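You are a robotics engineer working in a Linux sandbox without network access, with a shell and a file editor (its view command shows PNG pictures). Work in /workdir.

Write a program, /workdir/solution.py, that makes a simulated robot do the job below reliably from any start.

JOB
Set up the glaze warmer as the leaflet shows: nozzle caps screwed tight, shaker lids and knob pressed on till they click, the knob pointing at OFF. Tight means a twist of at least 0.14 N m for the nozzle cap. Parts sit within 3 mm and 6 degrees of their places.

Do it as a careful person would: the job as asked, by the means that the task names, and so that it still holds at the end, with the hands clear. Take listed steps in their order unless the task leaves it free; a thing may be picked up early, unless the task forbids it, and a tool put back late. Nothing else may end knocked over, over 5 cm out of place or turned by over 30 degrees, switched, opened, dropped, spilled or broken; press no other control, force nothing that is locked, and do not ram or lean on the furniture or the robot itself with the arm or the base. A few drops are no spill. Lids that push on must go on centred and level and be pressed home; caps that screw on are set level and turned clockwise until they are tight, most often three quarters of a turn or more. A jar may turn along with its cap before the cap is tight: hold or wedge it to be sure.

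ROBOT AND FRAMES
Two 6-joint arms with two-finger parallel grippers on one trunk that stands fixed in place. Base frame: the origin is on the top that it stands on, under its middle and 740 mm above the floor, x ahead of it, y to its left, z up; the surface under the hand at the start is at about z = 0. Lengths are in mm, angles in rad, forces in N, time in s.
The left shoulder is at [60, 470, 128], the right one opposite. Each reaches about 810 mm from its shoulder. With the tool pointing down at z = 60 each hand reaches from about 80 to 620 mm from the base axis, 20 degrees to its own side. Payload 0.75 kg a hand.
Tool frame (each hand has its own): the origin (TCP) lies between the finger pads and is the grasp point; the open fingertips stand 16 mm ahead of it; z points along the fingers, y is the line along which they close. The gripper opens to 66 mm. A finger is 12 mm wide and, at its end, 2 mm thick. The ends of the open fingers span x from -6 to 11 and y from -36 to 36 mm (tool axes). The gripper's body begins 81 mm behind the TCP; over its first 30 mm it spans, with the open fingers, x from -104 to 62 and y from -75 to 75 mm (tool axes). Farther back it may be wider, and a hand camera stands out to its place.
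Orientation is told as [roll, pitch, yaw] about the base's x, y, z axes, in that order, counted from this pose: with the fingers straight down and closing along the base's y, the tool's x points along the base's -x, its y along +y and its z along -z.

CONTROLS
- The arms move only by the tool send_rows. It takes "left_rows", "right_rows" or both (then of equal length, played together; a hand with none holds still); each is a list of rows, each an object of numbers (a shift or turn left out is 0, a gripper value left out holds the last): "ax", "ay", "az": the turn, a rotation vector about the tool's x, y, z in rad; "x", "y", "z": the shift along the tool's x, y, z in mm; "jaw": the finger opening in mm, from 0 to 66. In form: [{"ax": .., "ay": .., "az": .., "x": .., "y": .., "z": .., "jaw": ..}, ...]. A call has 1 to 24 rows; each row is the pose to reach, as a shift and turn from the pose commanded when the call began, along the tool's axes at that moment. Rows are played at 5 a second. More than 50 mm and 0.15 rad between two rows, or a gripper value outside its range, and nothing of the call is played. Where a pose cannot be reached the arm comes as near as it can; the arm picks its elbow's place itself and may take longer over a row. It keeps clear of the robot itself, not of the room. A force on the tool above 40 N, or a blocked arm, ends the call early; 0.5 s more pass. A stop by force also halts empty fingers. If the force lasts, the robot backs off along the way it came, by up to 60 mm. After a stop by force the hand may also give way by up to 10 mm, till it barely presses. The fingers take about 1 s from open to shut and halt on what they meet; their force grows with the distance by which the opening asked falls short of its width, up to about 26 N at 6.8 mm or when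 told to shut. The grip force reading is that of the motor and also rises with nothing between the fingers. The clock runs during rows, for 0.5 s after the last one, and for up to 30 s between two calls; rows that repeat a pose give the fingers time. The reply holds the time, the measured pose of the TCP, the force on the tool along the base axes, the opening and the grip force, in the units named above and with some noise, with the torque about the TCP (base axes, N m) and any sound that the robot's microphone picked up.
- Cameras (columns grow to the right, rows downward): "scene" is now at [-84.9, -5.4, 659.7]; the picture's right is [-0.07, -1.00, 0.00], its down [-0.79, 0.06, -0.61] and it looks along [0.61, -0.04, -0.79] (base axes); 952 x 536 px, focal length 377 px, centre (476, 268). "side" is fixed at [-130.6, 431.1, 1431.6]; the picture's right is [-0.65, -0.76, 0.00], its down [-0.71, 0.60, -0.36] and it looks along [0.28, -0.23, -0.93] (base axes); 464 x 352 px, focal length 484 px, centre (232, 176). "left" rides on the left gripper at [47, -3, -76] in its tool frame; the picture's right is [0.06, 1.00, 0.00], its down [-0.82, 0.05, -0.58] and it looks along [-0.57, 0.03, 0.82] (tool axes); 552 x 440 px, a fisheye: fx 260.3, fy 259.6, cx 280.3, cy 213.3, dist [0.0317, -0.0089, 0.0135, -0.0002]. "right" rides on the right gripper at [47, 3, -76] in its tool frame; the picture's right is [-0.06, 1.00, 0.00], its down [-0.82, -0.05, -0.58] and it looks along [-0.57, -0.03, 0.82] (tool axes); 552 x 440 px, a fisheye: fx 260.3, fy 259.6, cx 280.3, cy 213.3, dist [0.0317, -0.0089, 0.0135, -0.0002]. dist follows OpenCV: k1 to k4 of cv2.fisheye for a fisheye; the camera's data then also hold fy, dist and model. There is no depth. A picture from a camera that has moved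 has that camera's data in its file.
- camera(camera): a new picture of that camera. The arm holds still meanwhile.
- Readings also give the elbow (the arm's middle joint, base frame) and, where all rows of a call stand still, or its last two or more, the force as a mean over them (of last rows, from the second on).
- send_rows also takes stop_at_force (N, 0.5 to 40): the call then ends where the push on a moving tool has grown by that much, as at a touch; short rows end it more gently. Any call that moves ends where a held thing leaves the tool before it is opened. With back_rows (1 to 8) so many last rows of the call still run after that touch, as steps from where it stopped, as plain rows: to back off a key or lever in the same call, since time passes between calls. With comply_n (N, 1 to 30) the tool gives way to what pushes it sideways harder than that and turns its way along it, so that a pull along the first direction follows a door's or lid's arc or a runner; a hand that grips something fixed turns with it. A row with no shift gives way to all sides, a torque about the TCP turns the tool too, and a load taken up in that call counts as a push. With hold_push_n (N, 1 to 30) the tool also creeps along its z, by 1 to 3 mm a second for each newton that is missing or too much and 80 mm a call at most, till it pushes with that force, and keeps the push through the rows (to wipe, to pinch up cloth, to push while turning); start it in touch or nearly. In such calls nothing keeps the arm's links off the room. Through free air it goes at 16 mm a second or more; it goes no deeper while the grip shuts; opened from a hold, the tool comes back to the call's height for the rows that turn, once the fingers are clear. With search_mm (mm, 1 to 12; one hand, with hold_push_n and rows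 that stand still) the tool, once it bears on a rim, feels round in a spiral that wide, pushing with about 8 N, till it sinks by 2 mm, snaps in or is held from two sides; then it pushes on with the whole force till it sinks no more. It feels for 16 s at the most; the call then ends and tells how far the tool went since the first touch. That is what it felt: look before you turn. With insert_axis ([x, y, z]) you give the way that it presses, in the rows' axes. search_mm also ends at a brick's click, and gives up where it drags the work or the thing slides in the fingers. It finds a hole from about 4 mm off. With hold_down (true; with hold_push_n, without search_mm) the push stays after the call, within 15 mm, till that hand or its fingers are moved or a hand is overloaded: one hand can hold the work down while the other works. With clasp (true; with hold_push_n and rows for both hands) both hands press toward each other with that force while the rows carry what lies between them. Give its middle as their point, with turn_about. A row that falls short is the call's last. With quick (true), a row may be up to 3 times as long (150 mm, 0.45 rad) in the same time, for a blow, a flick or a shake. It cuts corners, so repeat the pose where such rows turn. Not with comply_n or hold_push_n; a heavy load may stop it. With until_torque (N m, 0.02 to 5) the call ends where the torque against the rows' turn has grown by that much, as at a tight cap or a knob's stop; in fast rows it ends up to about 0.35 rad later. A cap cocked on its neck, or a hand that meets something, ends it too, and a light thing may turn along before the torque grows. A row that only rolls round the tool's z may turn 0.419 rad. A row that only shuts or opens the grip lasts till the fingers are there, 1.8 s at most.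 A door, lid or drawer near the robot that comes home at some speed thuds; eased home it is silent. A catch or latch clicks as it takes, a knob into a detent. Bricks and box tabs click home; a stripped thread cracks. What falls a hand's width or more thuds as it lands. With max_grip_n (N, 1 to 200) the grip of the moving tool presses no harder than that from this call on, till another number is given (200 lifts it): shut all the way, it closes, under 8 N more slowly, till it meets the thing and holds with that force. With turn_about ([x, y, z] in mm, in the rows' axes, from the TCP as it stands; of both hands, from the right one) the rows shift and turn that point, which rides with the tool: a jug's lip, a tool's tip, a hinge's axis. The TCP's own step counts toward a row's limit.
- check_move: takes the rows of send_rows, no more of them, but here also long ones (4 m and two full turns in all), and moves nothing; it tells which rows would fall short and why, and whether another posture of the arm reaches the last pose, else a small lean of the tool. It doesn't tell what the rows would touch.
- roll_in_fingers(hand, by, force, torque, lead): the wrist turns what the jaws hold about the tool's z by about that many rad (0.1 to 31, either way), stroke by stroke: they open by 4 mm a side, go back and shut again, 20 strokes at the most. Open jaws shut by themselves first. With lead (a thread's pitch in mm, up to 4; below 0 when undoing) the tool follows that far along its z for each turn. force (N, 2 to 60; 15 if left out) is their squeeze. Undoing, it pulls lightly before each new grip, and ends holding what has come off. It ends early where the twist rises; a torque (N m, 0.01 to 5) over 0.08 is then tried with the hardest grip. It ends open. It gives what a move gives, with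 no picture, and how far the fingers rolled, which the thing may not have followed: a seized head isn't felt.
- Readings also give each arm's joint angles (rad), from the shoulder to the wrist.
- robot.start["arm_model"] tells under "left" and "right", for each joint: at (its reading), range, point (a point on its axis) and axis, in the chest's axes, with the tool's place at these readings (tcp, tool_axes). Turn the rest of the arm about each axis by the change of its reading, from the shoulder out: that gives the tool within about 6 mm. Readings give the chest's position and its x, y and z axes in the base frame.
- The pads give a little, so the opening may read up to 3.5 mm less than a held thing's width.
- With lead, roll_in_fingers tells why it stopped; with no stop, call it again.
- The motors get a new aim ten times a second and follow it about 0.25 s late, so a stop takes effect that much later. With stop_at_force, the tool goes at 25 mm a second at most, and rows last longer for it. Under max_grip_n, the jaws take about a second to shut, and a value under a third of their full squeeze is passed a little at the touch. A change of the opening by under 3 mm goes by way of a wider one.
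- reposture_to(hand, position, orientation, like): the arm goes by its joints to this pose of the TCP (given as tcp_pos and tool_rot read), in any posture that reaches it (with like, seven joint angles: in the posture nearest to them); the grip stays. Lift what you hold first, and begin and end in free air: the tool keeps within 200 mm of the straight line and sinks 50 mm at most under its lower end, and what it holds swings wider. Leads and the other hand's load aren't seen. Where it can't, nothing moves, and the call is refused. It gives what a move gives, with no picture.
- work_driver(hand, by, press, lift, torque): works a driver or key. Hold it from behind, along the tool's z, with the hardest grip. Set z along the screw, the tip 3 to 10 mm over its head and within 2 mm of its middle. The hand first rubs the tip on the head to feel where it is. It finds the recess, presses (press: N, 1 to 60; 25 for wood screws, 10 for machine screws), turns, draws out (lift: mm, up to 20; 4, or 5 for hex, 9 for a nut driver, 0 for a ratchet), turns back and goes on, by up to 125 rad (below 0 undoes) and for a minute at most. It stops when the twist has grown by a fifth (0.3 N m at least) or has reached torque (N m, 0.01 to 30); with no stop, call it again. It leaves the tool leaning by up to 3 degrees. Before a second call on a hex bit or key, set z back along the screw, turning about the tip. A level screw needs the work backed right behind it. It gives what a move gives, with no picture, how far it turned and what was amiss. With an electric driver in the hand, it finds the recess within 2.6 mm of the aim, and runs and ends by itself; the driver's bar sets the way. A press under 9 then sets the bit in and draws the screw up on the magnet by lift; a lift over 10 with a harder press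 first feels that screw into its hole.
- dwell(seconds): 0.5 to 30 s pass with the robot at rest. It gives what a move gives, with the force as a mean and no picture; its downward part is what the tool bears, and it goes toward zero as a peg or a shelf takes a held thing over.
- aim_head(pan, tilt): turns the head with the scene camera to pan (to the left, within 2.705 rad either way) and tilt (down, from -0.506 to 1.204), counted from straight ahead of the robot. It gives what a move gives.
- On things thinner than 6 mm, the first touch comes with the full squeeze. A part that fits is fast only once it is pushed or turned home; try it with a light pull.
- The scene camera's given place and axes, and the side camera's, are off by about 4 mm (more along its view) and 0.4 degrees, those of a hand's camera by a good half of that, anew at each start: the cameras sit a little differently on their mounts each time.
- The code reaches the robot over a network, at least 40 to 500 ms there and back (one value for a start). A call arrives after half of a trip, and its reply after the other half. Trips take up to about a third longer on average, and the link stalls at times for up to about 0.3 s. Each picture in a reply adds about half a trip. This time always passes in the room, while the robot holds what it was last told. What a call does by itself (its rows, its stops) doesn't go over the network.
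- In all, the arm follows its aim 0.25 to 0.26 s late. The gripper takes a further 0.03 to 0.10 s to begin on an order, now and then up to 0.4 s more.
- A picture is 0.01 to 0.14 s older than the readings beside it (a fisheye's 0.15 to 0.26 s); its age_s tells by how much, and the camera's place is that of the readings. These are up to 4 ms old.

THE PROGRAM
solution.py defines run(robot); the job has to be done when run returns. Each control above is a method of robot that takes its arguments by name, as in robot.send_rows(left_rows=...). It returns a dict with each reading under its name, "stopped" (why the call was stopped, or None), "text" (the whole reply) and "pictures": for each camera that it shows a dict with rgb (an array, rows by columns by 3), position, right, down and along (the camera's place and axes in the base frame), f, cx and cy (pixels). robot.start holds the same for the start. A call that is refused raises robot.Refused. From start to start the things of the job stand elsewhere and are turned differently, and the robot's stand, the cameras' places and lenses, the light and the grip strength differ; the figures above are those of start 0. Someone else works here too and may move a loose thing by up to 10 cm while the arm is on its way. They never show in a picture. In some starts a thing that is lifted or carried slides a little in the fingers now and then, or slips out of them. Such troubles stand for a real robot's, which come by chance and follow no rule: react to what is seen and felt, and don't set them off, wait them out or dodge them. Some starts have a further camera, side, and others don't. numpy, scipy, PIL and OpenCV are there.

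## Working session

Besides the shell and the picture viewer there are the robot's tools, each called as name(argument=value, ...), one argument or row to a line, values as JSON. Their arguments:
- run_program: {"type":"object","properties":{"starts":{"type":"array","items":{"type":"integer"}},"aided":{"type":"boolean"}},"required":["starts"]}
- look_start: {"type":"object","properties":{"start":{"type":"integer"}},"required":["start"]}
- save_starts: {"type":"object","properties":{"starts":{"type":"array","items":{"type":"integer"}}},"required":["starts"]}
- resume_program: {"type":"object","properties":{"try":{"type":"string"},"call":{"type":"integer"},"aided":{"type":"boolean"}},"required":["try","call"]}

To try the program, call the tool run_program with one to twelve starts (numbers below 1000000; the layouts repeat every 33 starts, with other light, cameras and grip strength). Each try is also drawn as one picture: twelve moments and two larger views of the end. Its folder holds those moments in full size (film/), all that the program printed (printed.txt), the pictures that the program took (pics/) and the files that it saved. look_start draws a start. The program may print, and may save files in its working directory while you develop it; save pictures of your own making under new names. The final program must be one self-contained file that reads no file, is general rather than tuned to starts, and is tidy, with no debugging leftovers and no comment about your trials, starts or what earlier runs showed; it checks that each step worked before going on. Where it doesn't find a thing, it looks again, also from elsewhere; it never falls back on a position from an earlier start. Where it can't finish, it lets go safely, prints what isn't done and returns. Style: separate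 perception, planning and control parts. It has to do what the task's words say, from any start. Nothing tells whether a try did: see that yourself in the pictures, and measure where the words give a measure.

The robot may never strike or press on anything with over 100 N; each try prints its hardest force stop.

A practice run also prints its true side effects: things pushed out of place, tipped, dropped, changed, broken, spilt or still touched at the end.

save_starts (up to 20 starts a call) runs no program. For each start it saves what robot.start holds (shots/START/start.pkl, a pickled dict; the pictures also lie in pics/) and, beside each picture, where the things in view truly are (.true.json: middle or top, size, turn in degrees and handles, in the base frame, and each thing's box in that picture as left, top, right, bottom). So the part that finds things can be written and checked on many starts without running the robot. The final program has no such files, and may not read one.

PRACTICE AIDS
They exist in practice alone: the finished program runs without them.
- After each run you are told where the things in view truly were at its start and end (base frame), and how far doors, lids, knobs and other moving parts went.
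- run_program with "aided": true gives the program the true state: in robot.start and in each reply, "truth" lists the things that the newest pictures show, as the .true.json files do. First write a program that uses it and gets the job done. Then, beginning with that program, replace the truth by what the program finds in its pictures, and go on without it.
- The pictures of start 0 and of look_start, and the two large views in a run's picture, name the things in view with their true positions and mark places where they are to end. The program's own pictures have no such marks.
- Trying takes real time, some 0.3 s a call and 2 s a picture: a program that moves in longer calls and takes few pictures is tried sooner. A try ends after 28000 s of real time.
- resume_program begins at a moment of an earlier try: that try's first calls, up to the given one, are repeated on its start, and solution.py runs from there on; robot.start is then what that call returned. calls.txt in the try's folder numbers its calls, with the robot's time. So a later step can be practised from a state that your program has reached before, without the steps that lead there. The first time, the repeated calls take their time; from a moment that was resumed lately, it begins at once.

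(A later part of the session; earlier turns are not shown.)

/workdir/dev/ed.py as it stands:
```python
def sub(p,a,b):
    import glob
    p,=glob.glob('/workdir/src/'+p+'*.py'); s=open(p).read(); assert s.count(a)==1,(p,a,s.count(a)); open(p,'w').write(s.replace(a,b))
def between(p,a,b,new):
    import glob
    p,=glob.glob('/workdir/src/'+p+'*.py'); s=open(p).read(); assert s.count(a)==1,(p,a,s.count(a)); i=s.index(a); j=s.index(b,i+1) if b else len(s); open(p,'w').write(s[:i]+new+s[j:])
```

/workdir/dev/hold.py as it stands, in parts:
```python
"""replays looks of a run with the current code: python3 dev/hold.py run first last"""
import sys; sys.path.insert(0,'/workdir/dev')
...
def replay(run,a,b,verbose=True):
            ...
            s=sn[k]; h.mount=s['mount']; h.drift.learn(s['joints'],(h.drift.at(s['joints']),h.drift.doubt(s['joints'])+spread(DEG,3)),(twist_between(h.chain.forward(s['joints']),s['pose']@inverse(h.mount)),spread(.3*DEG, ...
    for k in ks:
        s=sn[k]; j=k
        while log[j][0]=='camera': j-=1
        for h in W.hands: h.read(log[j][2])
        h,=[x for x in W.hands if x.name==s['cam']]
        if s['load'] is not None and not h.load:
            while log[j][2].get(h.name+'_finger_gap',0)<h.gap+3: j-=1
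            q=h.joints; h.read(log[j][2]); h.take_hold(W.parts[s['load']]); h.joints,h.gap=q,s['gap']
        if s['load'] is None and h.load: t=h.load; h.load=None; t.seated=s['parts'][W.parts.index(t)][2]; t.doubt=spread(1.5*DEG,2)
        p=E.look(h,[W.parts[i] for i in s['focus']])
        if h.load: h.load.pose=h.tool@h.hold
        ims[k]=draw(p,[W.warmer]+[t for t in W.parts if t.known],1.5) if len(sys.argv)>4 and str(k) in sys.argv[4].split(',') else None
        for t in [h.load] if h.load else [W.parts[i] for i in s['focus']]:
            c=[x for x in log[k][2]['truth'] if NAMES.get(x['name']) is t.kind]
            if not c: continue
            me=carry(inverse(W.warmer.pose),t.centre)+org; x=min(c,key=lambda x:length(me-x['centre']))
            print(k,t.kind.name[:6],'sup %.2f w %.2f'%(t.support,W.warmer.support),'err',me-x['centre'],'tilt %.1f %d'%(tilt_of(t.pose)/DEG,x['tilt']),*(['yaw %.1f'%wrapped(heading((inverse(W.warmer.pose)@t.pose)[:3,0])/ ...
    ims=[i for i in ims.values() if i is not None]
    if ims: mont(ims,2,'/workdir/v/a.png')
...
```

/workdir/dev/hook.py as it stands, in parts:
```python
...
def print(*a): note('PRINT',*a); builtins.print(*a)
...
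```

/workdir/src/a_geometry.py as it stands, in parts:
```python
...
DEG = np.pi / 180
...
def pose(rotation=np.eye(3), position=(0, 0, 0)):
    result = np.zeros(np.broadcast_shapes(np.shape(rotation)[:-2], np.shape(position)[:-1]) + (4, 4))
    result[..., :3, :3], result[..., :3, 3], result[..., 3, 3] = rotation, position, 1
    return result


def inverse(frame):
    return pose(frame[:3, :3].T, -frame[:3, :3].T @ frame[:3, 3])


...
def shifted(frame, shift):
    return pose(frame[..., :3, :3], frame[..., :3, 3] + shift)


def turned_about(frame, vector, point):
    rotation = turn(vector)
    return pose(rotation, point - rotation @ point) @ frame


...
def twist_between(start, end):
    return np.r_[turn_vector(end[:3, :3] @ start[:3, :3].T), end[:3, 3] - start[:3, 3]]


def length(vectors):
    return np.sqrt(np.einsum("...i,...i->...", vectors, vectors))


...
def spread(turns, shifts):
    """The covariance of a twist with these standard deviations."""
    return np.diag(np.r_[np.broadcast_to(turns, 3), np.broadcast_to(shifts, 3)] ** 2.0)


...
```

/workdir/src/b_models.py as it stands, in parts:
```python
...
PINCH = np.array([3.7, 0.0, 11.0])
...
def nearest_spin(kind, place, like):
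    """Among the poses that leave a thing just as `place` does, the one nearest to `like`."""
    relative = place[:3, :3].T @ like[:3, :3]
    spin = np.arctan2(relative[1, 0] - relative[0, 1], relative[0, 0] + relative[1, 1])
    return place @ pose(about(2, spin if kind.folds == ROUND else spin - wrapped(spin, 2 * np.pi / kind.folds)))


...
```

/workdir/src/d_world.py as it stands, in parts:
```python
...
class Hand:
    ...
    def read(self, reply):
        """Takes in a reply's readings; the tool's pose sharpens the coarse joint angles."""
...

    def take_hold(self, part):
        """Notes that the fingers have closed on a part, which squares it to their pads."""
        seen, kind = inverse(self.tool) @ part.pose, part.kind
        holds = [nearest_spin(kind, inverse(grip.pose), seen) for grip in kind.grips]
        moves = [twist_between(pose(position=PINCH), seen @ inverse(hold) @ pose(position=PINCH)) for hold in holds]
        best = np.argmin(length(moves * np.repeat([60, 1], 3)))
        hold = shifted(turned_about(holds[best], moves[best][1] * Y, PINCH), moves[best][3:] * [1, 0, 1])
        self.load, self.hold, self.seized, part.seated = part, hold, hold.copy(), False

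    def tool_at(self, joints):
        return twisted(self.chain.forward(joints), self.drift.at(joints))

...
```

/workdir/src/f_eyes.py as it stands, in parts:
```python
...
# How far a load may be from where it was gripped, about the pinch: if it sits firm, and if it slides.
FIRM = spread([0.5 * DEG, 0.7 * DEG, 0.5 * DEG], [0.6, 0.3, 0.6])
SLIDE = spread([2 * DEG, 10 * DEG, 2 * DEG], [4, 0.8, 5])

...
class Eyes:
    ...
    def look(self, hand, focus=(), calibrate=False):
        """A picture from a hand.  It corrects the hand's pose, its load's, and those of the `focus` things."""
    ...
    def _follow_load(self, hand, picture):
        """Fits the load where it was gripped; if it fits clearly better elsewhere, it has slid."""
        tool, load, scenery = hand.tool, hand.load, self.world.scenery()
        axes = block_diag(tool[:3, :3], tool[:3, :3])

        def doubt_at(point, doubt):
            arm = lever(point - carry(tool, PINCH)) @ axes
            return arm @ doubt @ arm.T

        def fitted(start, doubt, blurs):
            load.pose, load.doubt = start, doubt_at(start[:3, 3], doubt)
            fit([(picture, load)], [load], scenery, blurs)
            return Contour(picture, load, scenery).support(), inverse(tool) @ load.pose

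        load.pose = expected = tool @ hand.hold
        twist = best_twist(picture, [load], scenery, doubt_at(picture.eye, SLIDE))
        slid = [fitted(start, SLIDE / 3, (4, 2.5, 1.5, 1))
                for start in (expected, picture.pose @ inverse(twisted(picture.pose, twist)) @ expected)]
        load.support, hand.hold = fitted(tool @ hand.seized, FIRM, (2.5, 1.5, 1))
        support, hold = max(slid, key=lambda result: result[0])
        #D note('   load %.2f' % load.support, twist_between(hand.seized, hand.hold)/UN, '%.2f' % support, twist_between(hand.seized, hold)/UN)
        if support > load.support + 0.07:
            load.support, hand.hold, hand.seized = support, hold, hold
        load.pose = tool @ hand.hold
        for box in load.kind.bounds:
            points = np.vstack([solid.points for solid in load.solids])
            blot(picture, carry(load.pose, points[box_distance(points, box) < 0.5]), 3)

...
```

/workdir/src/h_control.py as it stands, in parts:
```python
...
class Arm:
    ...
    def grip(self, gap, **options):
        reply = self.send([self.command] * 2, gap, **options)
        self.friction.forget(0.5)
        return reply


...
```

View /workdir/v/a.png

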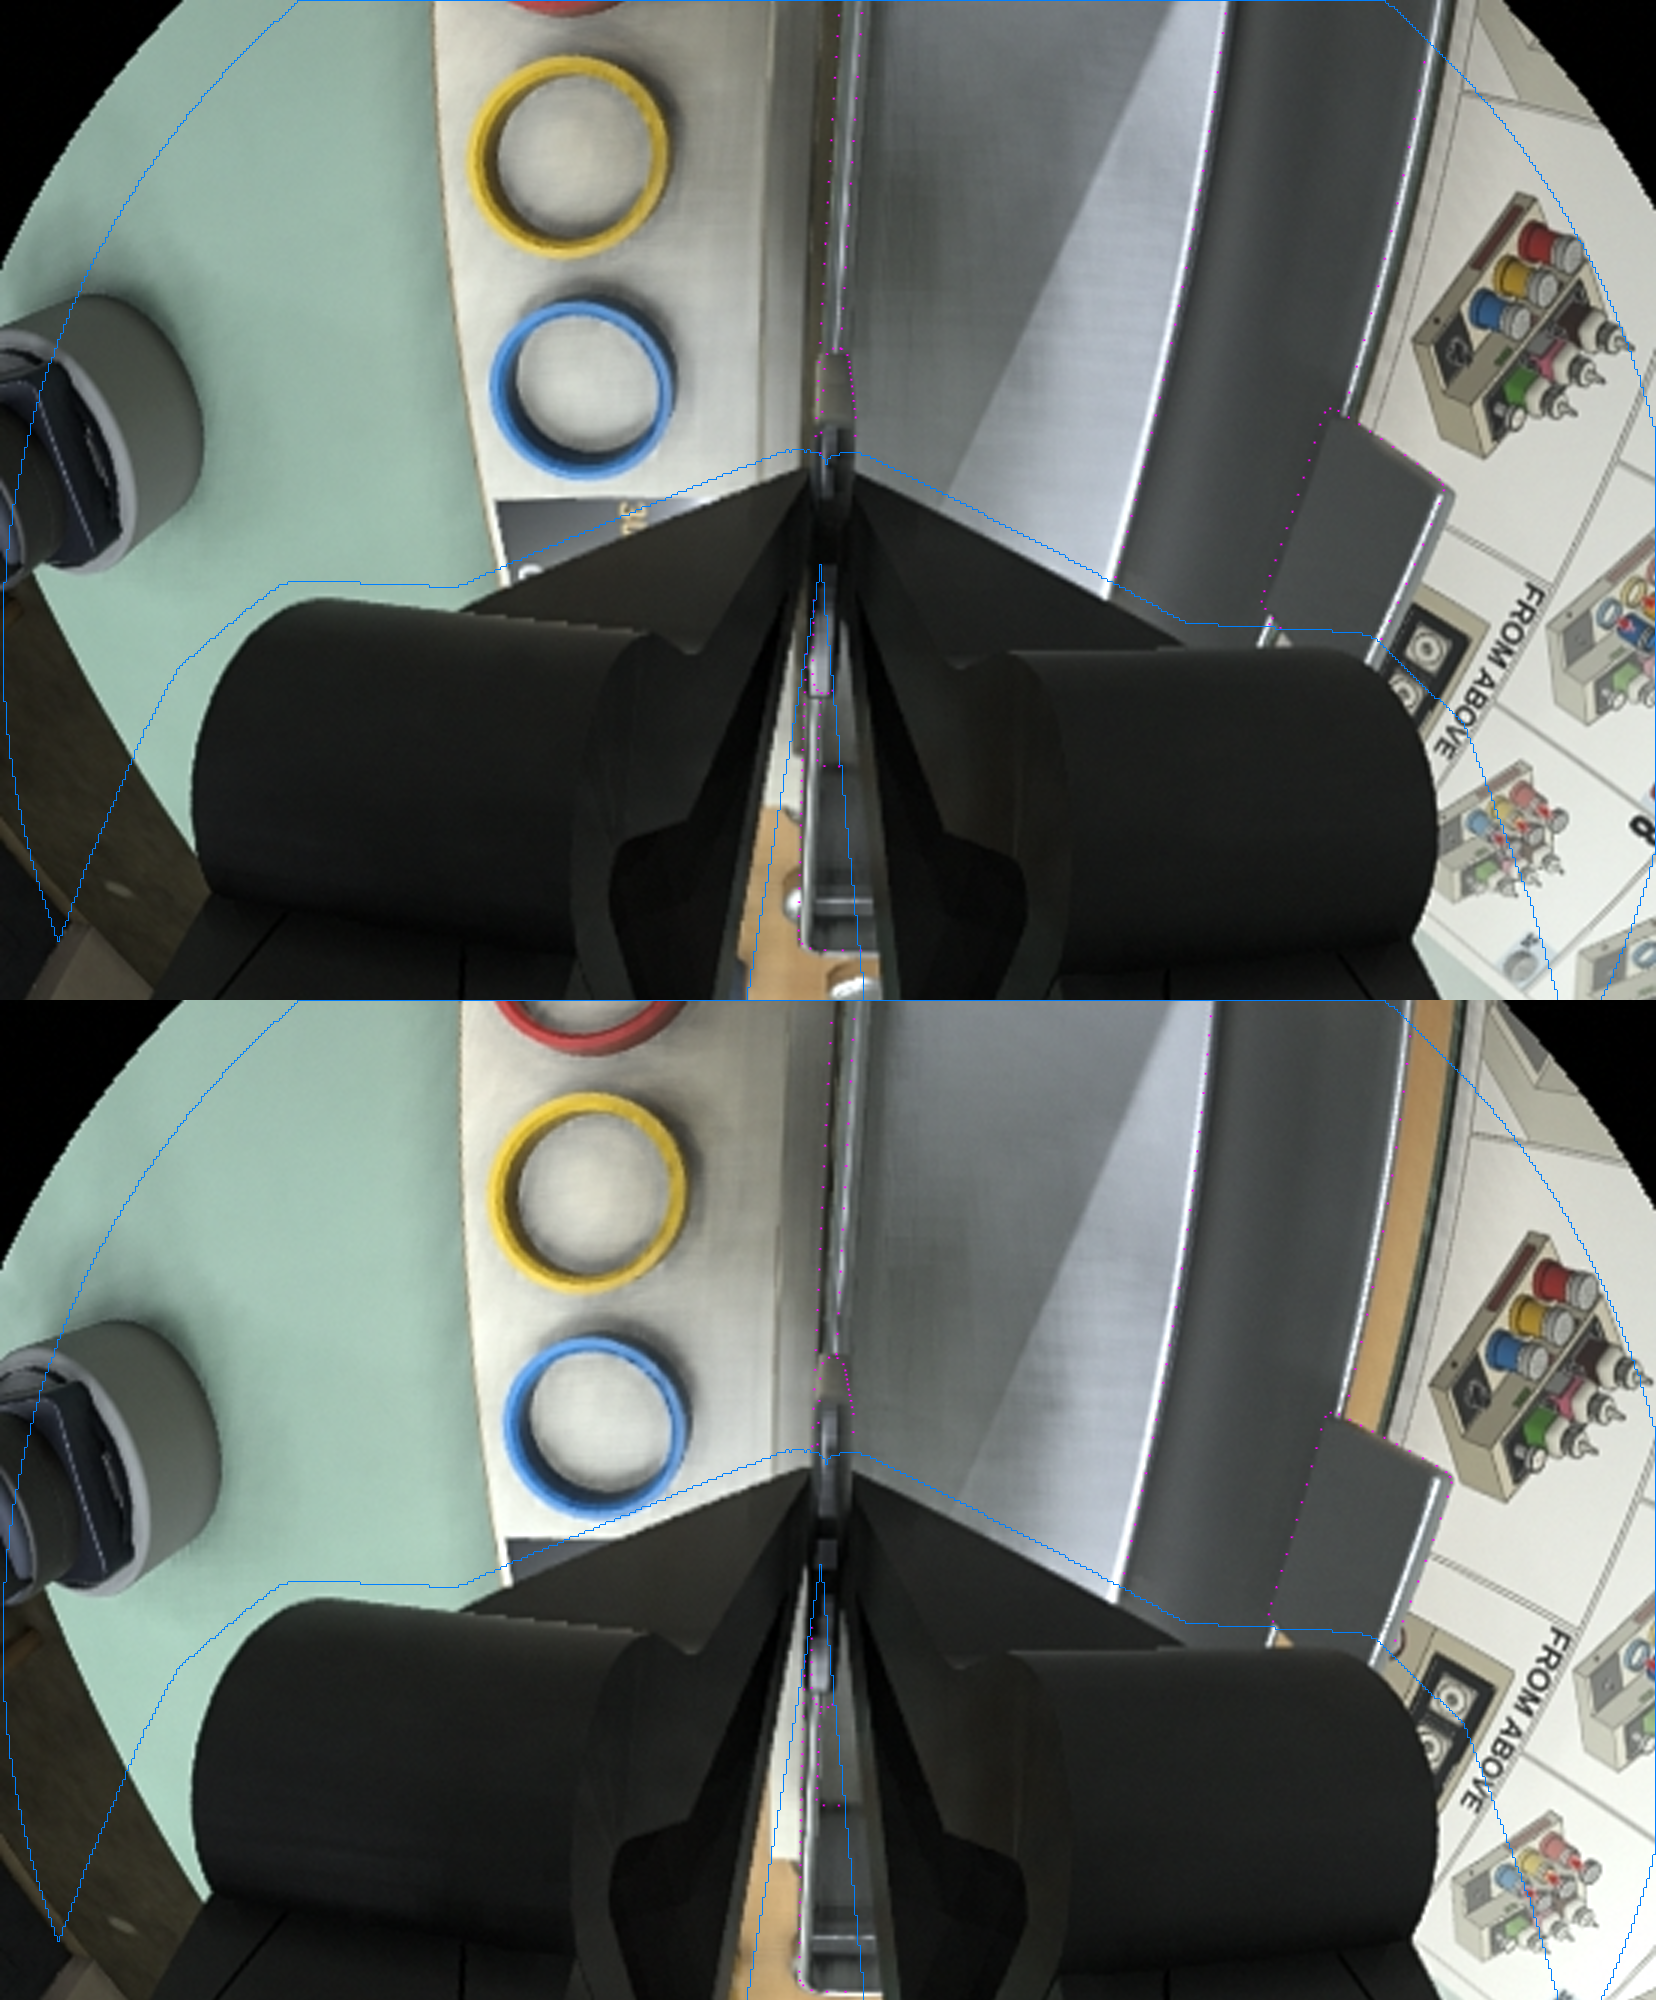

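```bash
cd /workdir; export OMP_NUM_THREADS=1; cat /tmp/det.txt | cut -c1-200; python3 - <<'E'
import sys; sys.path.insert(0,'dev')
from ed import *
between('d_','    def take_hold(self, part):','    def tool_at','''    def take_hold(self, part, seen):
        """Notes that the fingers hold a part at about the pose `seen`; they square it to their pads."""
        holds = [nearest_spin(part.kind, inverse(grip.pose), seen) for grip in part.kind.grips]
        moves = [twist_between(pose(position=PINCH), seen @ inverse(hold) @ pose(position=PINCH)) for hold in holds]
        best = np.argmin(length(moves * np.repeat([60, 1], 3)))
        hold = shifted(turned_about(holds[best], moves[best][1] * Y, PINCH), moves[best][3:] * [1, 0, 1])
        self.load, self.hold, self.seized, part.seated = part, hold, hold.copy(), False

''')
sub('f_','FIRM = spread([0.5 * DEG, 0.7 * DEG, 0.5 * DEG], [0.6, 0.3, 0.6])\nSLIDE = spread([2 * DEG, 10 * DEG, 2 * DEG], [4, 0.8, 5])','FIRM = spread([0.8 * DEG, 0.7 * DEG, 0.25 * DEG], [0.6, 0.3, 0.6])\nSLIDE = spread([2 * DEG, 10 * DEG, 0.5 * DEG], [4, 0.5, 5])')
sub('f_','''            load.support, hand.hold, hand.seized = support, hold, hold
''','''            hand.take_hold(load, hold)
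            load.support, hand.hold = support, hold
''')
sub('f_','load.pose = expected = tool @ hand.hold','load.pose = expected = tool @ hand.seized')
s=open('dev/hold.py').read().replace("h.take_hold(W.parts[s['load']])","h.take_hold(W.parts[s['load']],inverse(h.tool)@W.parts[s['load']].pose)").replace("'S' if h.seized is h.hold else ''","'S' if h.seized is not was else ''").replace("        p=E.look(","        was=h.seized; p=E.look(")
open('dev/hold.py','w').write(s)
E
python3 dev/hold.py 005_8 26 100 2>&1 | cut -c1-150; python3 dev/hold.py 005_13 26 110 2>&1 | cut -c1-150
```

```text
   chocolat  | OK 15039 1.4 0.78 | x 4862 0.9 0.46
   pandan b  | OK 20161 2.8 0.77 | x 11266 1.5 0.55 | OK 20165 2.7 0.77
   heat kno  | OK 3886 1.7 0.79 | ~121 4399 1.9 0.52 | ~148 4308 1.9 0.52 | x 817 2.1 0.51
1 [329.11 -17.7 ] 0.17 [0.92 0.83 0.87 0.82 0.89 0.91 0.92] t 2.4 28.1
    0.76 0.86 0.78 0.90 0.77 0.78 0.77 0.74 0.79 0.71 0.82 0.80 0.79 0.78 0.85 0.75
   well pla  | OK 49870 2.7 0.82 | x 26259 1.7 0.68
   strawber  | OK 17604 2.4 0.78 | OK 17652 2.4 0.78 | x 7729 1.3 0.69
6 [325.95  84.21] 0.20 [0.94 0.85 0.79 0.83 0.82 0.93 0.92] t 2.0 25.5
    0.71 0.87 0.84 0.78 0.84 0.88 0.86 0.77 0.85 0.76 0.89 0.91 0.88 0.88 0.86 0.80
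   chocolat  | OK 19792 2.6 0.78 | x 7407 1.3 0.63
   strawber  | OK 16387 2.2 0.81 | x 7988 1.0 0.68 | x 7959 1.4 0.53 | ~8 8835 1.1 0.35
   yellow s  | OK 6814 2.3 0.80 | OK 7137 2.4 0.79 | x 7128 2.6 0.46 | x 6678 2.6 0.45
7 [278.77  75.68] -0.38 [0.94 0.87 0.77 0.83 0.72 0.92 0.89] t 1.9 23.3
    0.72 0.87 0.78 0.86 0.75 0.86 0.79 0.82 0.79 0.76 0.89 0.83 0.82 0.84 0.86 0.69
   chocolat  | OK 15390 2.5 0.78 | x 9351 1.7 0.62
   strawber  | OK 13238 2.3 0.75 | x 6109 1.0 0.65 | x 2143 0.6 0.25 | x 2407 0.6 0.35
   pandan b  | OK 9527 2.8 0.86 | OK 8015 2.6 0.86 | x 4759 1.4 0.52 | x 4810 1.4 0.26
12 [224.97 127.9 ] -0.31 [0.91 0.81 0.81 0.84 0.8  0.92 0.88] t 2.1 25.6
    0.68 0.85 0.78 0.77 0.86 0.88 0.77 0.73 0.87 0.75 0.81 0.90 0.79 0.90 0.75 0.87
   chocolat  | x 7457 1.4 0.61 | OK 8595 2.2 0.73 | x 1459 0.3 0.35 | x 3317 0.7 0.17
   strawber  | OK 13214 2.4 0.80 | x 5069 1.3 0.66 | x 4954 1.1 0.20 | x 3028 0.9 0.27
13 [272.61  80.05] -0.02 [0.93 0.91 0.8  0.84 0.79 0.92 0.9 ] t 1.9 28.5
    0.63 0.85 0.73 0.82 0.87 0.86 0.77 0.80 0.80 0.80 0.87 0.89 0.92 0.88 0.84 0.87
   strawber  | OK 18885 2.7 0.83 | OK 18846 2.7 0.83 | x 7889 1.6 0.66 | x 11594 1.5 0.52
19 [321.76 -27.93] -0.25 [0.94 0.89 0.86 0.86 0.87 0.91 0.93] t 2.4 27.6
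    0.82 0.87 0.90 0.83 0.88 0.75 0.83 0.81 0.85 0.75 0.84 0.90 0.85 0.84 0.89 0.85
   chocolat  | x 7712 1.5 0.68 | OK 12263 2.2 0.85 | x 7010 2.3 0.28 | x 4633 2.0 0.13
   strawber  | OK 13507 2.7 0.80 | x 6682 1.2 0.68 | x 5892 1.0 0.80 | x 1687 0.4 0.32
   heat kno  | OK 4014 1.6 0.83 | x 3307 1.9 0.46 | x 2796 1.7 0.40 | ~146 4126 1.7 0.65
22 [324.72  81.79] 0.40 [0.92 0.84 0.82 0.78 0.7  0.94 0.88] t 2.3 30.8
    0.70 0.85 0.85 0.80 0.84 0.84 0.76 0.77 0.83 0.81 0.84 0.89 0.83 0.87 0.83 0.83
   chocolat  | OK 15893 2.6 0.77 | x 9378 1.7 0.63 | x 3616 2.4 0.46 | x 7497 2.0 0.09
   strawber  | OK 14376 2.6 0.74 | x 8387 1.4 0.71 | x 3916 0.9 0.19 | x 2869 0.9 0.27
28 [324.77  77.49] 0.15 [0.9  0.86 0.75 0.84 0.69 0.91 0.86] t 2.2 29.5
    0.78 0.85 0.77 0.74 0.75 0.72 0.76 0.73 0.84 0.75 0.88 0.86 0.80 0.86 0.85 0.78
   strawber  | OK 14857 2.9 0.85 | x 9864 1.2 0.59
   pandan b  | OK 20618 2.7 0.83 | OK 20618 2.7 0.83 | OK 22266 2.6 0.83 | x 8578 1.3 0.46
   yellow s  | OK 7044 2.4 0.83 | x 3841 2.6 0.45 | x 3908 2.6 0.45 | x 3199 2.2 0.54
31 [325.72  24.12] 0.10 [0.93 0.87 0.89 0.84 0.83 0.91 0.89] t 2.0 29.2
    0.65 0.85 0.76 0.85 0.83 0.84 0.83 0.78 0.80 0.70 0.90 0.86 0.84 0.85 0.79 0.80
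   well pla  | OK 48878 2.7 0.87 | x 27418 1.8 0.74
   chocolat  | OK 20938 2.0 0.81 | x 7866 1.6 0.74
   strawber  | OK 12930 2.7 0.86 | x 11531 1.1 0.74 | x 2940 1.7 0.66 | x 3077 0.9 0.20
   yellow s  | OK 9339 2.6 0.80 | OK 9377 2.6 0.79 | x 5034 2.5 0.46 | x 5630 2.4 0.39
33 [274.66  25.49] 0.18 [0.95 0.88 0.8  0.86 0.85 0.92 0.92] t 2.8 27.4
    0.78 0.88 0.81 0.86 0.91 0.75 0.80 0.77 0.84 0.76 0.91 0.86 0.83 0.87 0.82 0.79
26 water  sup 0.81 w 0.86 err [  0.8  -0.3  -1.1] tilt 0.6 0 yaw 0.8
28 water  sup 0.74 w nan err [  0.3  -0.4  -0.9] tilt 0.5 0 yaw 0.9
34 water  sup 0.67 w nan err [  0.3  -0.0  -2.0] tilt 2.9 2 yaw -0.1 hold [  0.9   0.0  -0.2   0.7  -0.4   1.7] 
36 water  sup 0.86 w 0.85 err [  0.3   0.1  -1.0] tilt 3.2 3 yaw 0.8 hold [  1.7   0.6  -0.4   1.6  -1.6  -0.1] 
42 water  sup 0.77 w 0.87 err [  1.0   0.2  -3.0] tilt 1.7 2 yaw -0.2 hold [  1.0  -0.1  -0.3   0.8  -0.6   1.7] 
47 water  sup 0.81 w 0.86 err [  0.6   1.7  -4.1] tilt 2.8 5 yaw 1.2 hold [  1.1  -1.9  -0.8  -1.3  -1.0   2.3] 
53 water  sup 0.88 w 0.85 err [  0.9   0.5  -1.6] tilt 2.3 2 yaw 0.7 hold [  1.7  -0.0  -0.5   0.3  -1.5   1.0] S
59 water  sup 0.78 w 0.85 err [  1.0   0.1  -3.0] tilt 1.2 2 yaw 0.4 hold [  1.1  -1.3  -0.1  -1.3  -0.6   1.7] 
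65 water  sup 0.85 w 0.87 err [  1.1   0.5  -1.6] tilt 1.6 1 yaw 1.1 hold [  1.2  -1.0  -0.4  -0.9  -1.0   0.8] 
67 water  sup 0.77 w 0.86 err [  1.1   0.4  -1.8] tilt 1.6 1 yaw 0.5 hold [  1.0  -1.3  -0.2  -1.2  -0.6   1.2] 
73 water  sup 0.78 w 0.81 err [  1.2  -0.2  -2.0] tilt 0.4 1 yaw 0.3 hold [  1.1  -1.4  -0.2  -1.4  -0.6   1.4] 
78 water  sup 0.85 w 0.74 err [  1.8  -0.1  -2.0] tilt 0.4 2 yaw 0.4 hold [  1.3  -1.2  -0.2  -1.2  -1.0   1.2] 
83 water  sup 0.78 w 0.86 err [  1.1   0.3  -2.9] tilt 1.2 1 yaw 0.7 hold [  1.1  -1.4  -0.2  -1.4  -0.7   1.4] 
88 water  sup 0.86 w 0.83 err [  0.3   0.8  -1.7] tilt 0.5 1 yaw 1.1 hold [  1.7  -0.5  -0.3  -0.3  -1.7   0.8] 
94 water  sup 0.85 w 0.83 err [  0.4   0.8  -1.9] tilt 0.9 2 yaw 1.0 hold [  1.8  -0.6  -0.3  -0.3  -1.8   0.8] 
96 water  sup 0.78 w 0.85 err [  1.2   0.3  -2.2] tilt 1.9 2 yaw 0.5 hold [  1.2  -1.6   0.0  -1.5  -0.8   1.5] 
26 water  sup 0.85 w 0.87 err [  1.7  -1.4  -4.5] tilt 13.5 13 yaw -0.3
28 water  sup 0.71 w nan err [  1.0  -0.7  -3.3] tilt 13.4 13 yaw -0.0
34 water  sup 0.63 w nan err [  1.0  -0.1  -3.6] tilt 13.4 13 yaw 0.4 hold [ -0.2  -0.7   0.0  -0.5   0.8   1.7] 
36 water  sup 0.77 w 0.86 err [ -0.1  -0.5  -1.1] tilt 1.5 2 yaw -0.1 hold [  0.3  -0.3  -0.4  -0.0  -0.2   1.2] 
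41 water  sup 0.71 w 0.84 err [  0.3  -0.6  -1.0] tilt 0.8 0 yaw 0.0 hold [  0.7  -0.6  -0.3  -0.4  -0.5   0.8] 
46 water  sup 0.81 w 0.84 err [ -0.4  -0.7  -0.9] tilt 0.8 0 yaw 0.3 hold [  0.3  -0.3  -0.5   0.1  -0.5   1.1] 
51 water  sup 0.72 w 0.82 err [  0.3  -0.8  -0.8] tilt 1.1 0 yaw 0.1 hold [  0.4  -1.0  -0.3  -0.9  -0.2   1.3] 
56 water  sup 0.73 w 0.84 err [ -0.2  -0.9  -0.5] tilt 0.5 0 yaw 0.1 hold [  0.7  -0.6  -0.3  -0.4  -0.6   1.1] 
62 water  sup 0.74 w 0.86 err [ -0.1  -0.5  -1.2] tilt 1.2 0 yaw -0.2 hold [  0.6  -1.1  -0.1  -1.0  -0.5   1.5] 
64 water  sup 0.77 w 0.89 err [  0.3  -0.7  -1.1] tilt 1.0 0 yaw -0.5 hold [  0.7  -0.9   0.1  -0.5  -0.7   1.1] 
67 water  sup 0.86 w 0.85 err [ -0.7   0.6   2.2] tilt 1.3 0 yaw 0.3
69 well p sup 0.86 w 0.87 err [  0.6  -0.9   0.2] tilt 0.1 0 yaw -0.0
71 well p sup 0.89 w nan err [  1.2  -0.7   0.4] tilt 0.1 0 yaw 0.3
75 well p sup 0.85 w nan err [  0.8  -0.3   0.7] tilt 0.4 0 yaw -0.3 hold [  0.2  -0.2   0.1  -0.4  -0.1  -0.6] 
77 well p sup 0.82 w 0.86 err [ -0.8   0.2   1.0] tilt 0.9 1 yaw -0.1 hold [  0.0  -0.3   0.1  -0.5  -0.1  -0.7] 
83 well p sup 0.62 w 0.86 err [ -1.9  -0.5   0.8] tilt 23.2 23 yaw -1.2 hold [  0.1  -0.0   1.1  -0.3  -0.4   0.0] S
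88 well p sup 0.86 w 0.77 err [  0.0  -0.2  -0.6] tilt 2.3 1 yaw 0.3 hold [  0.0  -0.5  -0.2  -1.6  -0.0   0.7] 
93 well p sup 0.84 w 0.75 err [  0.3  -1.2  -1.6] tilt 0.5 1 yaw -0.4 hold [ -0.0  -0.4  -0.1  -1.5  -0.0   0.7] 
98 well p sup 0.84 w 0.76 err [  0.4  -1.4  -1.3] tilt 0.5 1 yaw -0.1 hold [ -0.1  -0.4  -0.1  -1.6  -0.1   0.7] 
104 well p sup 0.82 w 0.78 err [ -0.0  -1.2   0.5] tilt 0.7 1 yaw -0.1 hold [  0.1  -0.3   0.1  -1.5  -0.0   0.4] 
106 well p sup 0.78 w 0.77 err [  0.1  -1.3  -0.8] tilt 0.7 0 yaw -0.2 hold [ -0.1  -0.3   0.1  -1.5  -0.1   0.6] 
109 well p sup 0.70 w 0.84 err [  1.2  -0.3   0.1] tilt 2.0 0 yaw -0.0
```

```bash
cd /workdir; export OMP_NUM_THREADS=1; python3 - <<'E'
import pickle,glob
for run in ('005_start21','005_start13','005_start8','005_start4'):
    try: log,sn=pickle.load(open(f'runs/{run}/log.pkl','rb'))
    except Exception as e: print(e); continue
    keys=set()
    for i,(n,k,r) in enumerate(log):
        keys|=set(r)
        if r.get('stopped') or 'heard' in r.get('text',''): print(run,i,n,r.get('stopped'),r.get('heard'))
    print(keys)
E
grep -E "lid|EXP|peck|down" runs/005_start21/notes.txt | grep -v look | sed -n 1,70p | cut -c1-190; grep -n "def find_warmer" -A48 src/e_search.py
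```

```text
005_start21 76 send_rows stopped in row 4 (right hand): the force on the tool passed its limit at 50 N (the readings are from after the stop); the commanded pose is now the measured one None
005_start21 168 send_rows stopped in row 4 (right hand): the force on the tool passed its limit at 40 N (the readings are from after the stop); the commanded pose is now the measured one None
005_start21 301 send_rows None snap
{'clock', 'right_mean force', 'right_joint angles', 'stopped', 'left_torque', 'right_tcp_pos', 'chest axes', 'left_finger_gap', 'right_torque', 'right_finger_gap', 'left_mean force', 'stops so far', 'taken', 'right_elbow', 'stopped in row 4 (right hand)', "left joints allow a turn about the tool's z of", 'left_elbow', 'truth', 'left_tcp_pos', 'arm_model', 'text', 'left_force', 'left_gripper_force', 'right_tool_rot', 'right_force', 'head pan, tilt', "right joints allow a turn about the tool's z of", 'left_joint angles', 'left_tool_rot', 'right_gripper_force', 'pictures', 'heard', 'chest position'}
005_start13 248 roll_in_fingers the force on the tool changed by as much as was asked; the commanded pose is now the measured one None
{'clock', 'strokes', 'right_mean force', 'right_joint angles', 'stopped', 'left_torque', 'right_tcp_pos', 'chest axes', 'left_finger_gap', 'right_torque', 'right_finger_gap', 'left_mean force', 'taken', 'right_elbow', "left joints allow a turn about the tool's z of", 'fingers rolled', 'left_elbow', 'truth', 'left_tcp_pos', 'arm_model', 'text', 'left_force', 'left_gripper_force', 'right_tool_rot', 'right_force', 'head pan, tilt', "right joints allow a turn about the tool's z of", 'left_joint angles', 'left_tool_rot', 'right_gripper_force', 'pictures', 'chest position'}
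005_start8 140 send_rows stopped in row 3 (left hand): the force on the tool passed its limit at 40 N (the readings are from after the stop); the commanded pose is now the measured one None
005_start8 232 send_rows stopped in row 4 (right hand): the force on the tool passed its limit at 43 N (the readings are from after the stop); the commanded pose is now the measured one None
005_start8 234 send_rows stopped in row 5 (right hand): the force on the tool passed its limit at 40 N (the readings are from after the stop); the commanded pose is now the measured one None
{'clock', 'right_mean force', 'right_joint angles', 'stopped', 'left_torque', 'right_tcp_pos', 'chest axes', 'left_finger_gap', 'right_torque', 'right_finger_gap', 'left_mean force', 'stops so far', 'taken', 'right_elbow', 'stopped in row 4 (right hand)', "left joints allow a turn about the tool's z of", 'left_elbow', 'truth', 'left_tcp_pos', 'arm_model', 'text', 'left_force', 'left_gripper_force', 'right_tool_rot', 'right_force', 'head pan, tilt', "right joints allow a turn about the tool's z of", 'left_joint angles', 'left_tool_rot', 'stopped in row 3 (left hand)', 'right_gripper_force', 'pictures', 'stopped in row 5 (right hand)', 'chest position'}
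005_start4 11 send_rows stopped in row 10 (left hand): the arm was blocked (upper arm on something outside); the commanded pose is now the measured one None
{'clock', 'right_joint angles', 'stopped', 'left_torque', 'right_tcp_pos', 'chest axes', 'left_finger_gap', 'right_torque', 'right_finger_gap', 'stops so far', 'taken', 'right_elbow', "left joints allow a turn about the tool's z of", 'left_elbow', 'truth', 'hardest press of base, trunk or arm so far', 'left_tcp_pos', 'arm_model', 'text', 'left_force', 'left_gripper_force', 'right_tool_rot', 'right_force', 'head pan, tilt', "right joints allow a turn about the tool's z of", 'left_joint angles', 'left_tool_rot', 'stopped in row 10 (left hand)', 'right_gripper_force', 'pictures', 'the left upper arm leant on something, up to 111 N', 'chest position'}
22 39 found shaker lid True [ 294.2 -109.3   19.9] 0
22 39 found shaker lid True [ 295.1 -202.6   20.0] 0
22 39 found shaker lid True [ 305.0 -315.2   20.0] 0
66 125  peck [ 0.1  0.2 -0.1  1.1  0.8  4.3] miss [ -0.7  -0.4   0.0  -0.1  -0.9 -10.5]
121 202  peck [ 0.3 -0.4  0.1  1.3  0.6  6.1] miss [ -0.3   0.2   0.0  -0.7  -1.2 -11.7]
146 228  peck [ 0.2  0.1 -0.0  0.3  1.4 -0.3] miss [-0.0  0.3 -0.0  0.1 -1.2 -5.3]
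149 230  down [ 2.3 -1.1  0.0  0.3 -0.0 -7.1]
152 234 PLAN lid of the yellow shaker right final cost 2.1 lean 0 0 [ 294.2 -108.6   19.7]
154 237    pic 42 shaker lid true [  21.0 -189.0   20.0] tilt 0 yaw -98.0 est-true [-0.7 -1.4 -0.4] tilt 0.0
156 240    pic 43 shaker lid true [  21.0 -189.0   20.0] tilt 0 yaw -98.0 est-true [-0.3 -1.2 -0.2] tilt 0.1
162 246    pic 44 shaker lid true [  18.0 -185.0   40.0] tilt 1 yaw -98.0 est-true [ 0.1  0.2 -4.7] tilt 10.8
164 251    pic 45 shaker lid true [-62.0 -19.0 105.0] tilt 10 yaw -155.0 est-true [-0.4 -0.9 -1.9] tilt 9.3
170 261 PLAN lid of the yellow shaker right final cost 2.1 lean 0 0 [ 293.5 -205.1   19.8]
172 264    pic 46 shaker lid true [  22.0 -283.0   20.0] tilt 0 yaw -90.0 est-true [ 0.4 -1.0 -0.1] tilt 0.2
174 266    pic 47 shaker lid true [  22.0 -283.0   20.0] tilt 0 yaw -90.0 est-true [ 0.5 -1.6 -0.2] tilt 0.3
180 273    pic 48 shaker lid true [  21.0 -283.0   36.0] tilt 1 yaw -90.0 est-true [ 1.8  1.0 -5.0] tilt 10.9
182 277    pic 49 shaker lid true [-63.0 -24.0  98.0] tilt 11 yaw -122.0 est-true [-0.5 -0.0 -1.1] tilt 11.6
188 284    pic 50 shaker lid true [-59.0 -22.0  87.0] tilt 8 yaw -119.0 est-true [-0.5 -0.6 -1.1] tilt 6.0
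194 291    pic 51 shaker lid true [-75.0 -23.0  74.0] tilt 62 yaw -102.0 est-true [ 3.0 -0.1 -1.3] tilt 2.6
200 298    pic 52 shaker lid true [-67.0 -21.0  76.0] tilt 62 yaw -104.0 est-true [ 2.9 -0.4 -2.2] tilt 5.2
206 305    pic 53 shaker lid true [-67.0 -21.0  81.0] tilt 68 yaw -101.0 est-true [ 5.1  0.1 -5.7] tilt 8.9
209 310  peck [-0.5  0.2  0.0  0.1 -1.7 -0.1] miss [ 1.0 -0.4  0.0 -0.1  1.7 -2.2]
210 310    pic 54 shaker lid true [-68.0 -23.0  76.0] tilt 59 yaw -106.0 est-true [ 6.9 -0.1 -7.8] tilt 9.1
212 312    pic 55 shaker lid true [-47.0 -20.0  61.0] tilt 161 yaw 172.0 est-true [-11.5  -3.0   4.1] tilt 14.0
212 312  down [  4.5 -13.3   0.0  -3.4   1.9   2.5]
213 313  EXP press0 miss [  4.7 -13.3  -0.0  -3.1   2.8   2.1] F [3.0, 7.6, 2.5] T [-0.36, 0.17, 0.04] lead [ 0.2 -5.2  9.9 -3.8 -6.3 -0.4] gap 41.2 31.2
214 314  EXP press1 miss [  4.4 -13.2   0.0  -3.6   2.2   2.6] F [8.8, 18.1, 8.7] T [-0.43, 0.24, 0.13] lead [ 1.0 -1.6 15.3 -5.1 -9.5 -0.7] gap 41.2 31.7
215 315  EXP press2 miss [  4.0 -13.1  -0.0  -4.8   1.1   3.9] F [11.1, 23.4, 13.0] T [-0.45, 0.21, 0.15] lead [  2.6  -1.1  23.5  -5.6 -11.8   2.7] gap 41.1 31.0
216 317  EXP press3 miss [  3.6 -13.0  -0.0  -5.5   0.4   4.3] F [10.4, 25.7, 14.7] T [-0.41, 0.16, 0.15] lead [  3.4   5.0  24.4  -6.2 -10.3   2.7] gap 40.9 31.4
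217 318  EXP press4 miss [  3.2 -12.8   0.0  -6.7   0.5   6.0] F [8.7, 16.8, 11.5] T [-0.38, 0.25, 0.1] lead [ 5.2 11.9 19.5 -5.6 -5.8  5.8] gap 41.1 32.2
218 319  EXP press5 miss [  2.8 -12.5  -0.0  -7.6   0.2   7.1] F [10.8, 25.7, 17.9] T [-0.68, 0.07, 0.1] lead [ 5.8 19.1 16.2 -4.3 -1.7  0.9] gap 41.1 31.5
219 319    pic 56 shaker lid true [-46.0 -21.0  62.0] tilt 160 yaw 175.0 est-true [-7.7 -1.0  0.3] tilt 6.0
219 319  EXP after miss [ 2.8 -5.3  0.0 -9.3  0.7  5.5] F [10.8, 25.7, 17.9] T [-0.68, 0.07, 0.1] lead [ 6.3 19.3 16.1 -5.5 -2.7  1.7] gap 41.1 31.5
223 324    pic 57 shaker lid true [-62.0 -22.0  73.0] tilt 46 yaw -112.0 est-true [ 2.3 -0.2 -3.2] tilt 1.0
223 324  SEATED lid of the yellow shaker [-0.2 -1.0 -0.0 -3.9  0.5 -1.9]
223 324 PLAN lid of the blue shaker right final cost 1.9 lean 0 0 [ 305.6 -317.1   19.9]
225 329    pic 58 shaker lid true [  32.0 -396.0   20.0] tilt 0 yaw 48.0 est-true [ 0.7  0.1 -0.1] tilt 0.4
227 331    pic 59 shaker lid true [  32.0 -396.0   20.0] tilt 0 yaw 48.0 est-true [ 0.5 -0.1 -0.1] tilt 0.4
233 338    pic 60 shaker lid true [  28.0 -396.0   34.0] tilt 0 yaw 48.0 est-true [ 3.1  0.5 -5.4] tilt 12.3
235 342    pic 61 shaker lid true [-51.0 -27.0 136.0] tilt 2 yaw 116.0 est-true [-0.6  3.2 -8.0] tilt 11.3
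241 348    pic 62 shaker lid true [-53.0 -31.0 122.0] tilt 5 yaw 117.0 est-true [ 0.5  2.0 -7.6] tilt 6.3
246 353    pic 63 shaker lid true [-52.0 -29.0 122.0] tilt 4 yaw 116.0 est-true [ 0.0  2.5 -7.5] tilt 9.2
251 358    pic 64 shaker lid true [-53.0 -29.0 120.0] tilt 5 yaw 117.0 est-true [-0.1  0.1 -4.0] tilt 1.3
257 364    pic 65 shaker lid true [-52.0 -27.0 121.0] tilt 3 yaw 116.0 est-true [ 0.2  2.8 -8.1] tilt 10.1
262 372  peck [-0.4  0.3 -0.0  0.0  0.8 -3.9] miss [-6.6  2.2 -0.0 -0.5 -0.1  2.1]
263 372    pic 66 shaker lid true [-52.0 -30.0 108.0] tilt 5 yaw 116.0 est-true [-0.6  0.2 -0.2] tilt 5.2
265 373    pic 67 shaker lid true [-52.0 -29.0  99.0] tilt 6 yaw 116.0 est-true [ 0.3  0.3 -3.9] tilt 2.3
265 373  down [-0.2 -2.3 -0.0 -0.6  2.3  6.7]
266 375  EXP press0 miss [-0.6 -2.2 -0.0 -0.7  1.7  7.9] F [10.9, 34.1, 7.6] T [-0.28, 0.13, -0.05] lead [ -1.1 -23.0  11.5   0.9  -5.7  -2.3] gap 41.7 33.0
267 376  EXP press1 miss [-0.9 -2.0  0.0 -1.1  1.2  9.3] F [9.6, 28.5, 6.5] T [-0.32, 0.06, -0.01] lead [ -1.4 -20.7  16.5   2.7  -7.1  -2.4] gap 41.7 33.1
268 377  EXP press2 miss [-1.0 -2.1 -0.0 -1.0  1.1 13.3] F [9.8, 33.8, 8.1] T [-0.31, 0.03, -0.04] lead [ -0.7 -21.6  19.0   0.4  -7.7  -4.1] gap 41.7 32.7
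269 378  EXP press3 miss [-1.1 -2.1  0.0 -1.0  1.9 16.4] F [10.3, 33.3, 8.3] T [-0.32, 0.08, 0.0] lead [ -0.3 -17.0  13.6   0.4  -5.7  -3.8] gap 41.7 33.0
270 379  EXP press4 miss [-1.3 -2.0  0.0 -1.5  1.8 16.9] F [10.3, 30.3, 10.2] T [-0.39, 0.16, 0.02] lead [  0.4 -17.8  27.5   0.3 -15.2  -2.5] gap 41.7 33.1
271 380  EXP press5 miss [-1.8 -1.9  0.0 -1.7  2.0 17.5] F [11.5, 29.6, 11.9] T [-0.39, 0.15, -0.02] lead [ 1.1 -7.7 20.9 -0.1 -9.5 -3.5] gap 41.7 33.2
272 380    pic 68 shaker lid true [-50.0 -30.0  89.0] tilt 14 yaw 116.0 est-true [-1.1 -0.6  0.1] tilt 8.8
272 380  EXP after miss [-8.4  2.7 -0.0 -1.9  3.0 12.6] F [11.5, 29.6, 11.9] T [-0.39, 0.15, -0.02] lead [  1.2  -8.0  21.4   1.3 -10.0  -3.8] gap 41.7 33.2
276 385    pic 69 shaker lid true [-50.0 -30.0  89.0] tilt 16 yaw 116.0 est-true [-1.5  4.5  7.9] tilt 3.4
276 385  SEATED lid of the blue shaker [ 3.4  0.4  0.0 -1.2 -0.4  4.8]
299 419  peck [ 0.3  0.3  0.1 -0.6  0.1  5.6] miss [-0.6  0.7  0.9  0.9 -0.6 -9.4]
302 421  down [-0.4  1.5  0.7  3.5 -0.4  0.8]
303 423  EXP press0 miss [-0.6  1.2  0.6  3.6  0.1  0.7] F [6.7, 7.6, 17.0] T [-0.64, 0.33, 0.31] lead [  0.6  21.1  14.6  -9.2 -23.0  -7.4] gap 12.0 32.7
304 424  EXP press1 miss [-0.9  1.1  0.7  3.5 -0.0  0.7] F [7.7, 6.2, 21.4] T [-0.79, 0.31, 0.3] lead [  2.6  28.6  14.0 -13.8 -25.8  -7.0] gap 12.0 33.0
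305 425  EXP press2 miss [-1.1  1.2  0.7  3.4 -0.2  0.7] F [6.7, 5.2, 24.5] T [-1.08, 0.19, 0.41] lead [  2.5  34.7  17.1 -13.6 -31.1 -10.2] gap 12.0 32.3
306 426  EXP press3 miss [-1.3  1.2  0.7  3.4 -0.3  0.8] F [6.8, 4.2, 27.5] T [-1.25, 0.09, 0.49] lead [  2.8  41.2  19.2 -14.4 -35.5 -12.9] gap 12.0 33.1
307 427  EXP press4 miss [-1.3  1.3  0.8  3.3 -0.2  0.8] F [5.7, 3.6, 32.3] T [-1.58, 0.02, 0.56] lead [  2.8  47.4  22.0 -14.4 -41.5 -17.4] gap 12.0 33.1
308 428  EXP press5 miss [-1.8  1.6  1.0  3.1 -0.6  0.8] F [7.9, 4.1, 36.5] T [-1.85, -0.13, 0.63] lead [  3.0  58.5  17.1 -15.1 -37.5 -19.7] gap 12.0 33.4
309 428  EXP after miss [-2.3 -0.2  1.1  7.7 -1.5  2.9] F [7.9, 4.1, 36.5] T [-1.85, -0.13, 0.63] lead [  2.6  57.7  18.9 -14.6 -37.3 -19.5] gap 12.0 33.4
312:def find_warmer(world, picture):
313-    """Finds the warmer with its board, and the leaflet, in a picture of the scene."""
314-    view = Evidence(picture, [world.robot], TABLE)
315-    wood = np.flatnonzero((view.odds(WOOD)[::2, ::2].ravel() > 2) & (view.rays[:, 2] < -0.5))
316-    if len(wood) < 500:
317-        return False
318-    middle = np.median(picture.eye - view.rays[wood] * picture.eye[2] / view.rays[wood, 2:], axis=0)
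319-    draws = np.r_[middle[0] - 50, middle[1], 0] + RANDOM.normal(size=(1500, 3)) * [40, 90, 0.15]
320-    for width in (1, 0.5, 0.25, 0.12, 0):
321-        poses = pose(about(2, draws[:, 2]), draws * [1, 1, 0])
322-        best = np.argsort(-view.weigh(WARMER, poses, 0)[1])[:10]
323-        draws = np.repeat(draws[best], 20, axis=0) + width * RANDOM.normal(size=(200, 3)) * [12, 12, 0.03]
324-    warmer = world.warmer
325-    warmer.pose, warmer.doubt = poses[best[0]], spread([1e-4, 1e-4, 0.015], [10, 10, 0.01])
326-    arm = lever(picture.eye - warmer.pose[:3, 3])
327-    twist = best_twist(picture, [warmer], [], arm @ warmer.doubt @ arm.T)
328-    warmer.pose = picture.pose @ inverse(twisted(picture.pose, twist)) @ warmer.pose
329-    fit([(picture, warmer)], [picture, warmer], [], (4, 3, 2, 1.4, 1))
330-    warmer.pose = pose(about(2, heading(warmer.pose[:3, 0])), warmer.pose[:3, 3] * [1, 1, 0])
331-    warmer.doubt = spread(1e-4, 1e-2)
332-    warmer.known = Contour(picture, warmer).support() > 0.3
333-    if warmer.known:
334-        find_leaflet(world, picture)
335-    return warmer.known
336-
337-
338-def find_leaflet(world, picture):
339-    leaflet, directions = world.leaflet, edge_directions(picture, 2)[0]
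340-    leaflet.pose, leaflet.known = world.warmer.pose @ LEAFLET_POSE, True
341-    contour = Contour(picture, leaflet, [world.warmer], 100)
342-    poses = twisted(leaflet.pose, RANDOM.normal(size=(4000, 6)) * [0, 0, 0.03, 10, 30, 0])
343-    scores = sample(directions, picture.project(carry(poses, contour.points))) * doubled(contour.normals)
344-    leaflet.pose, leaflet.doubt = poses[scores.sum((1, 2)).argmax()], spread([1e-4, 1e-4, 0.02], [6, 6, 0.01])
345-    fit([(picture, leaflet)], [leaflet], [world.warmer], (3, 2, 1.2))
```

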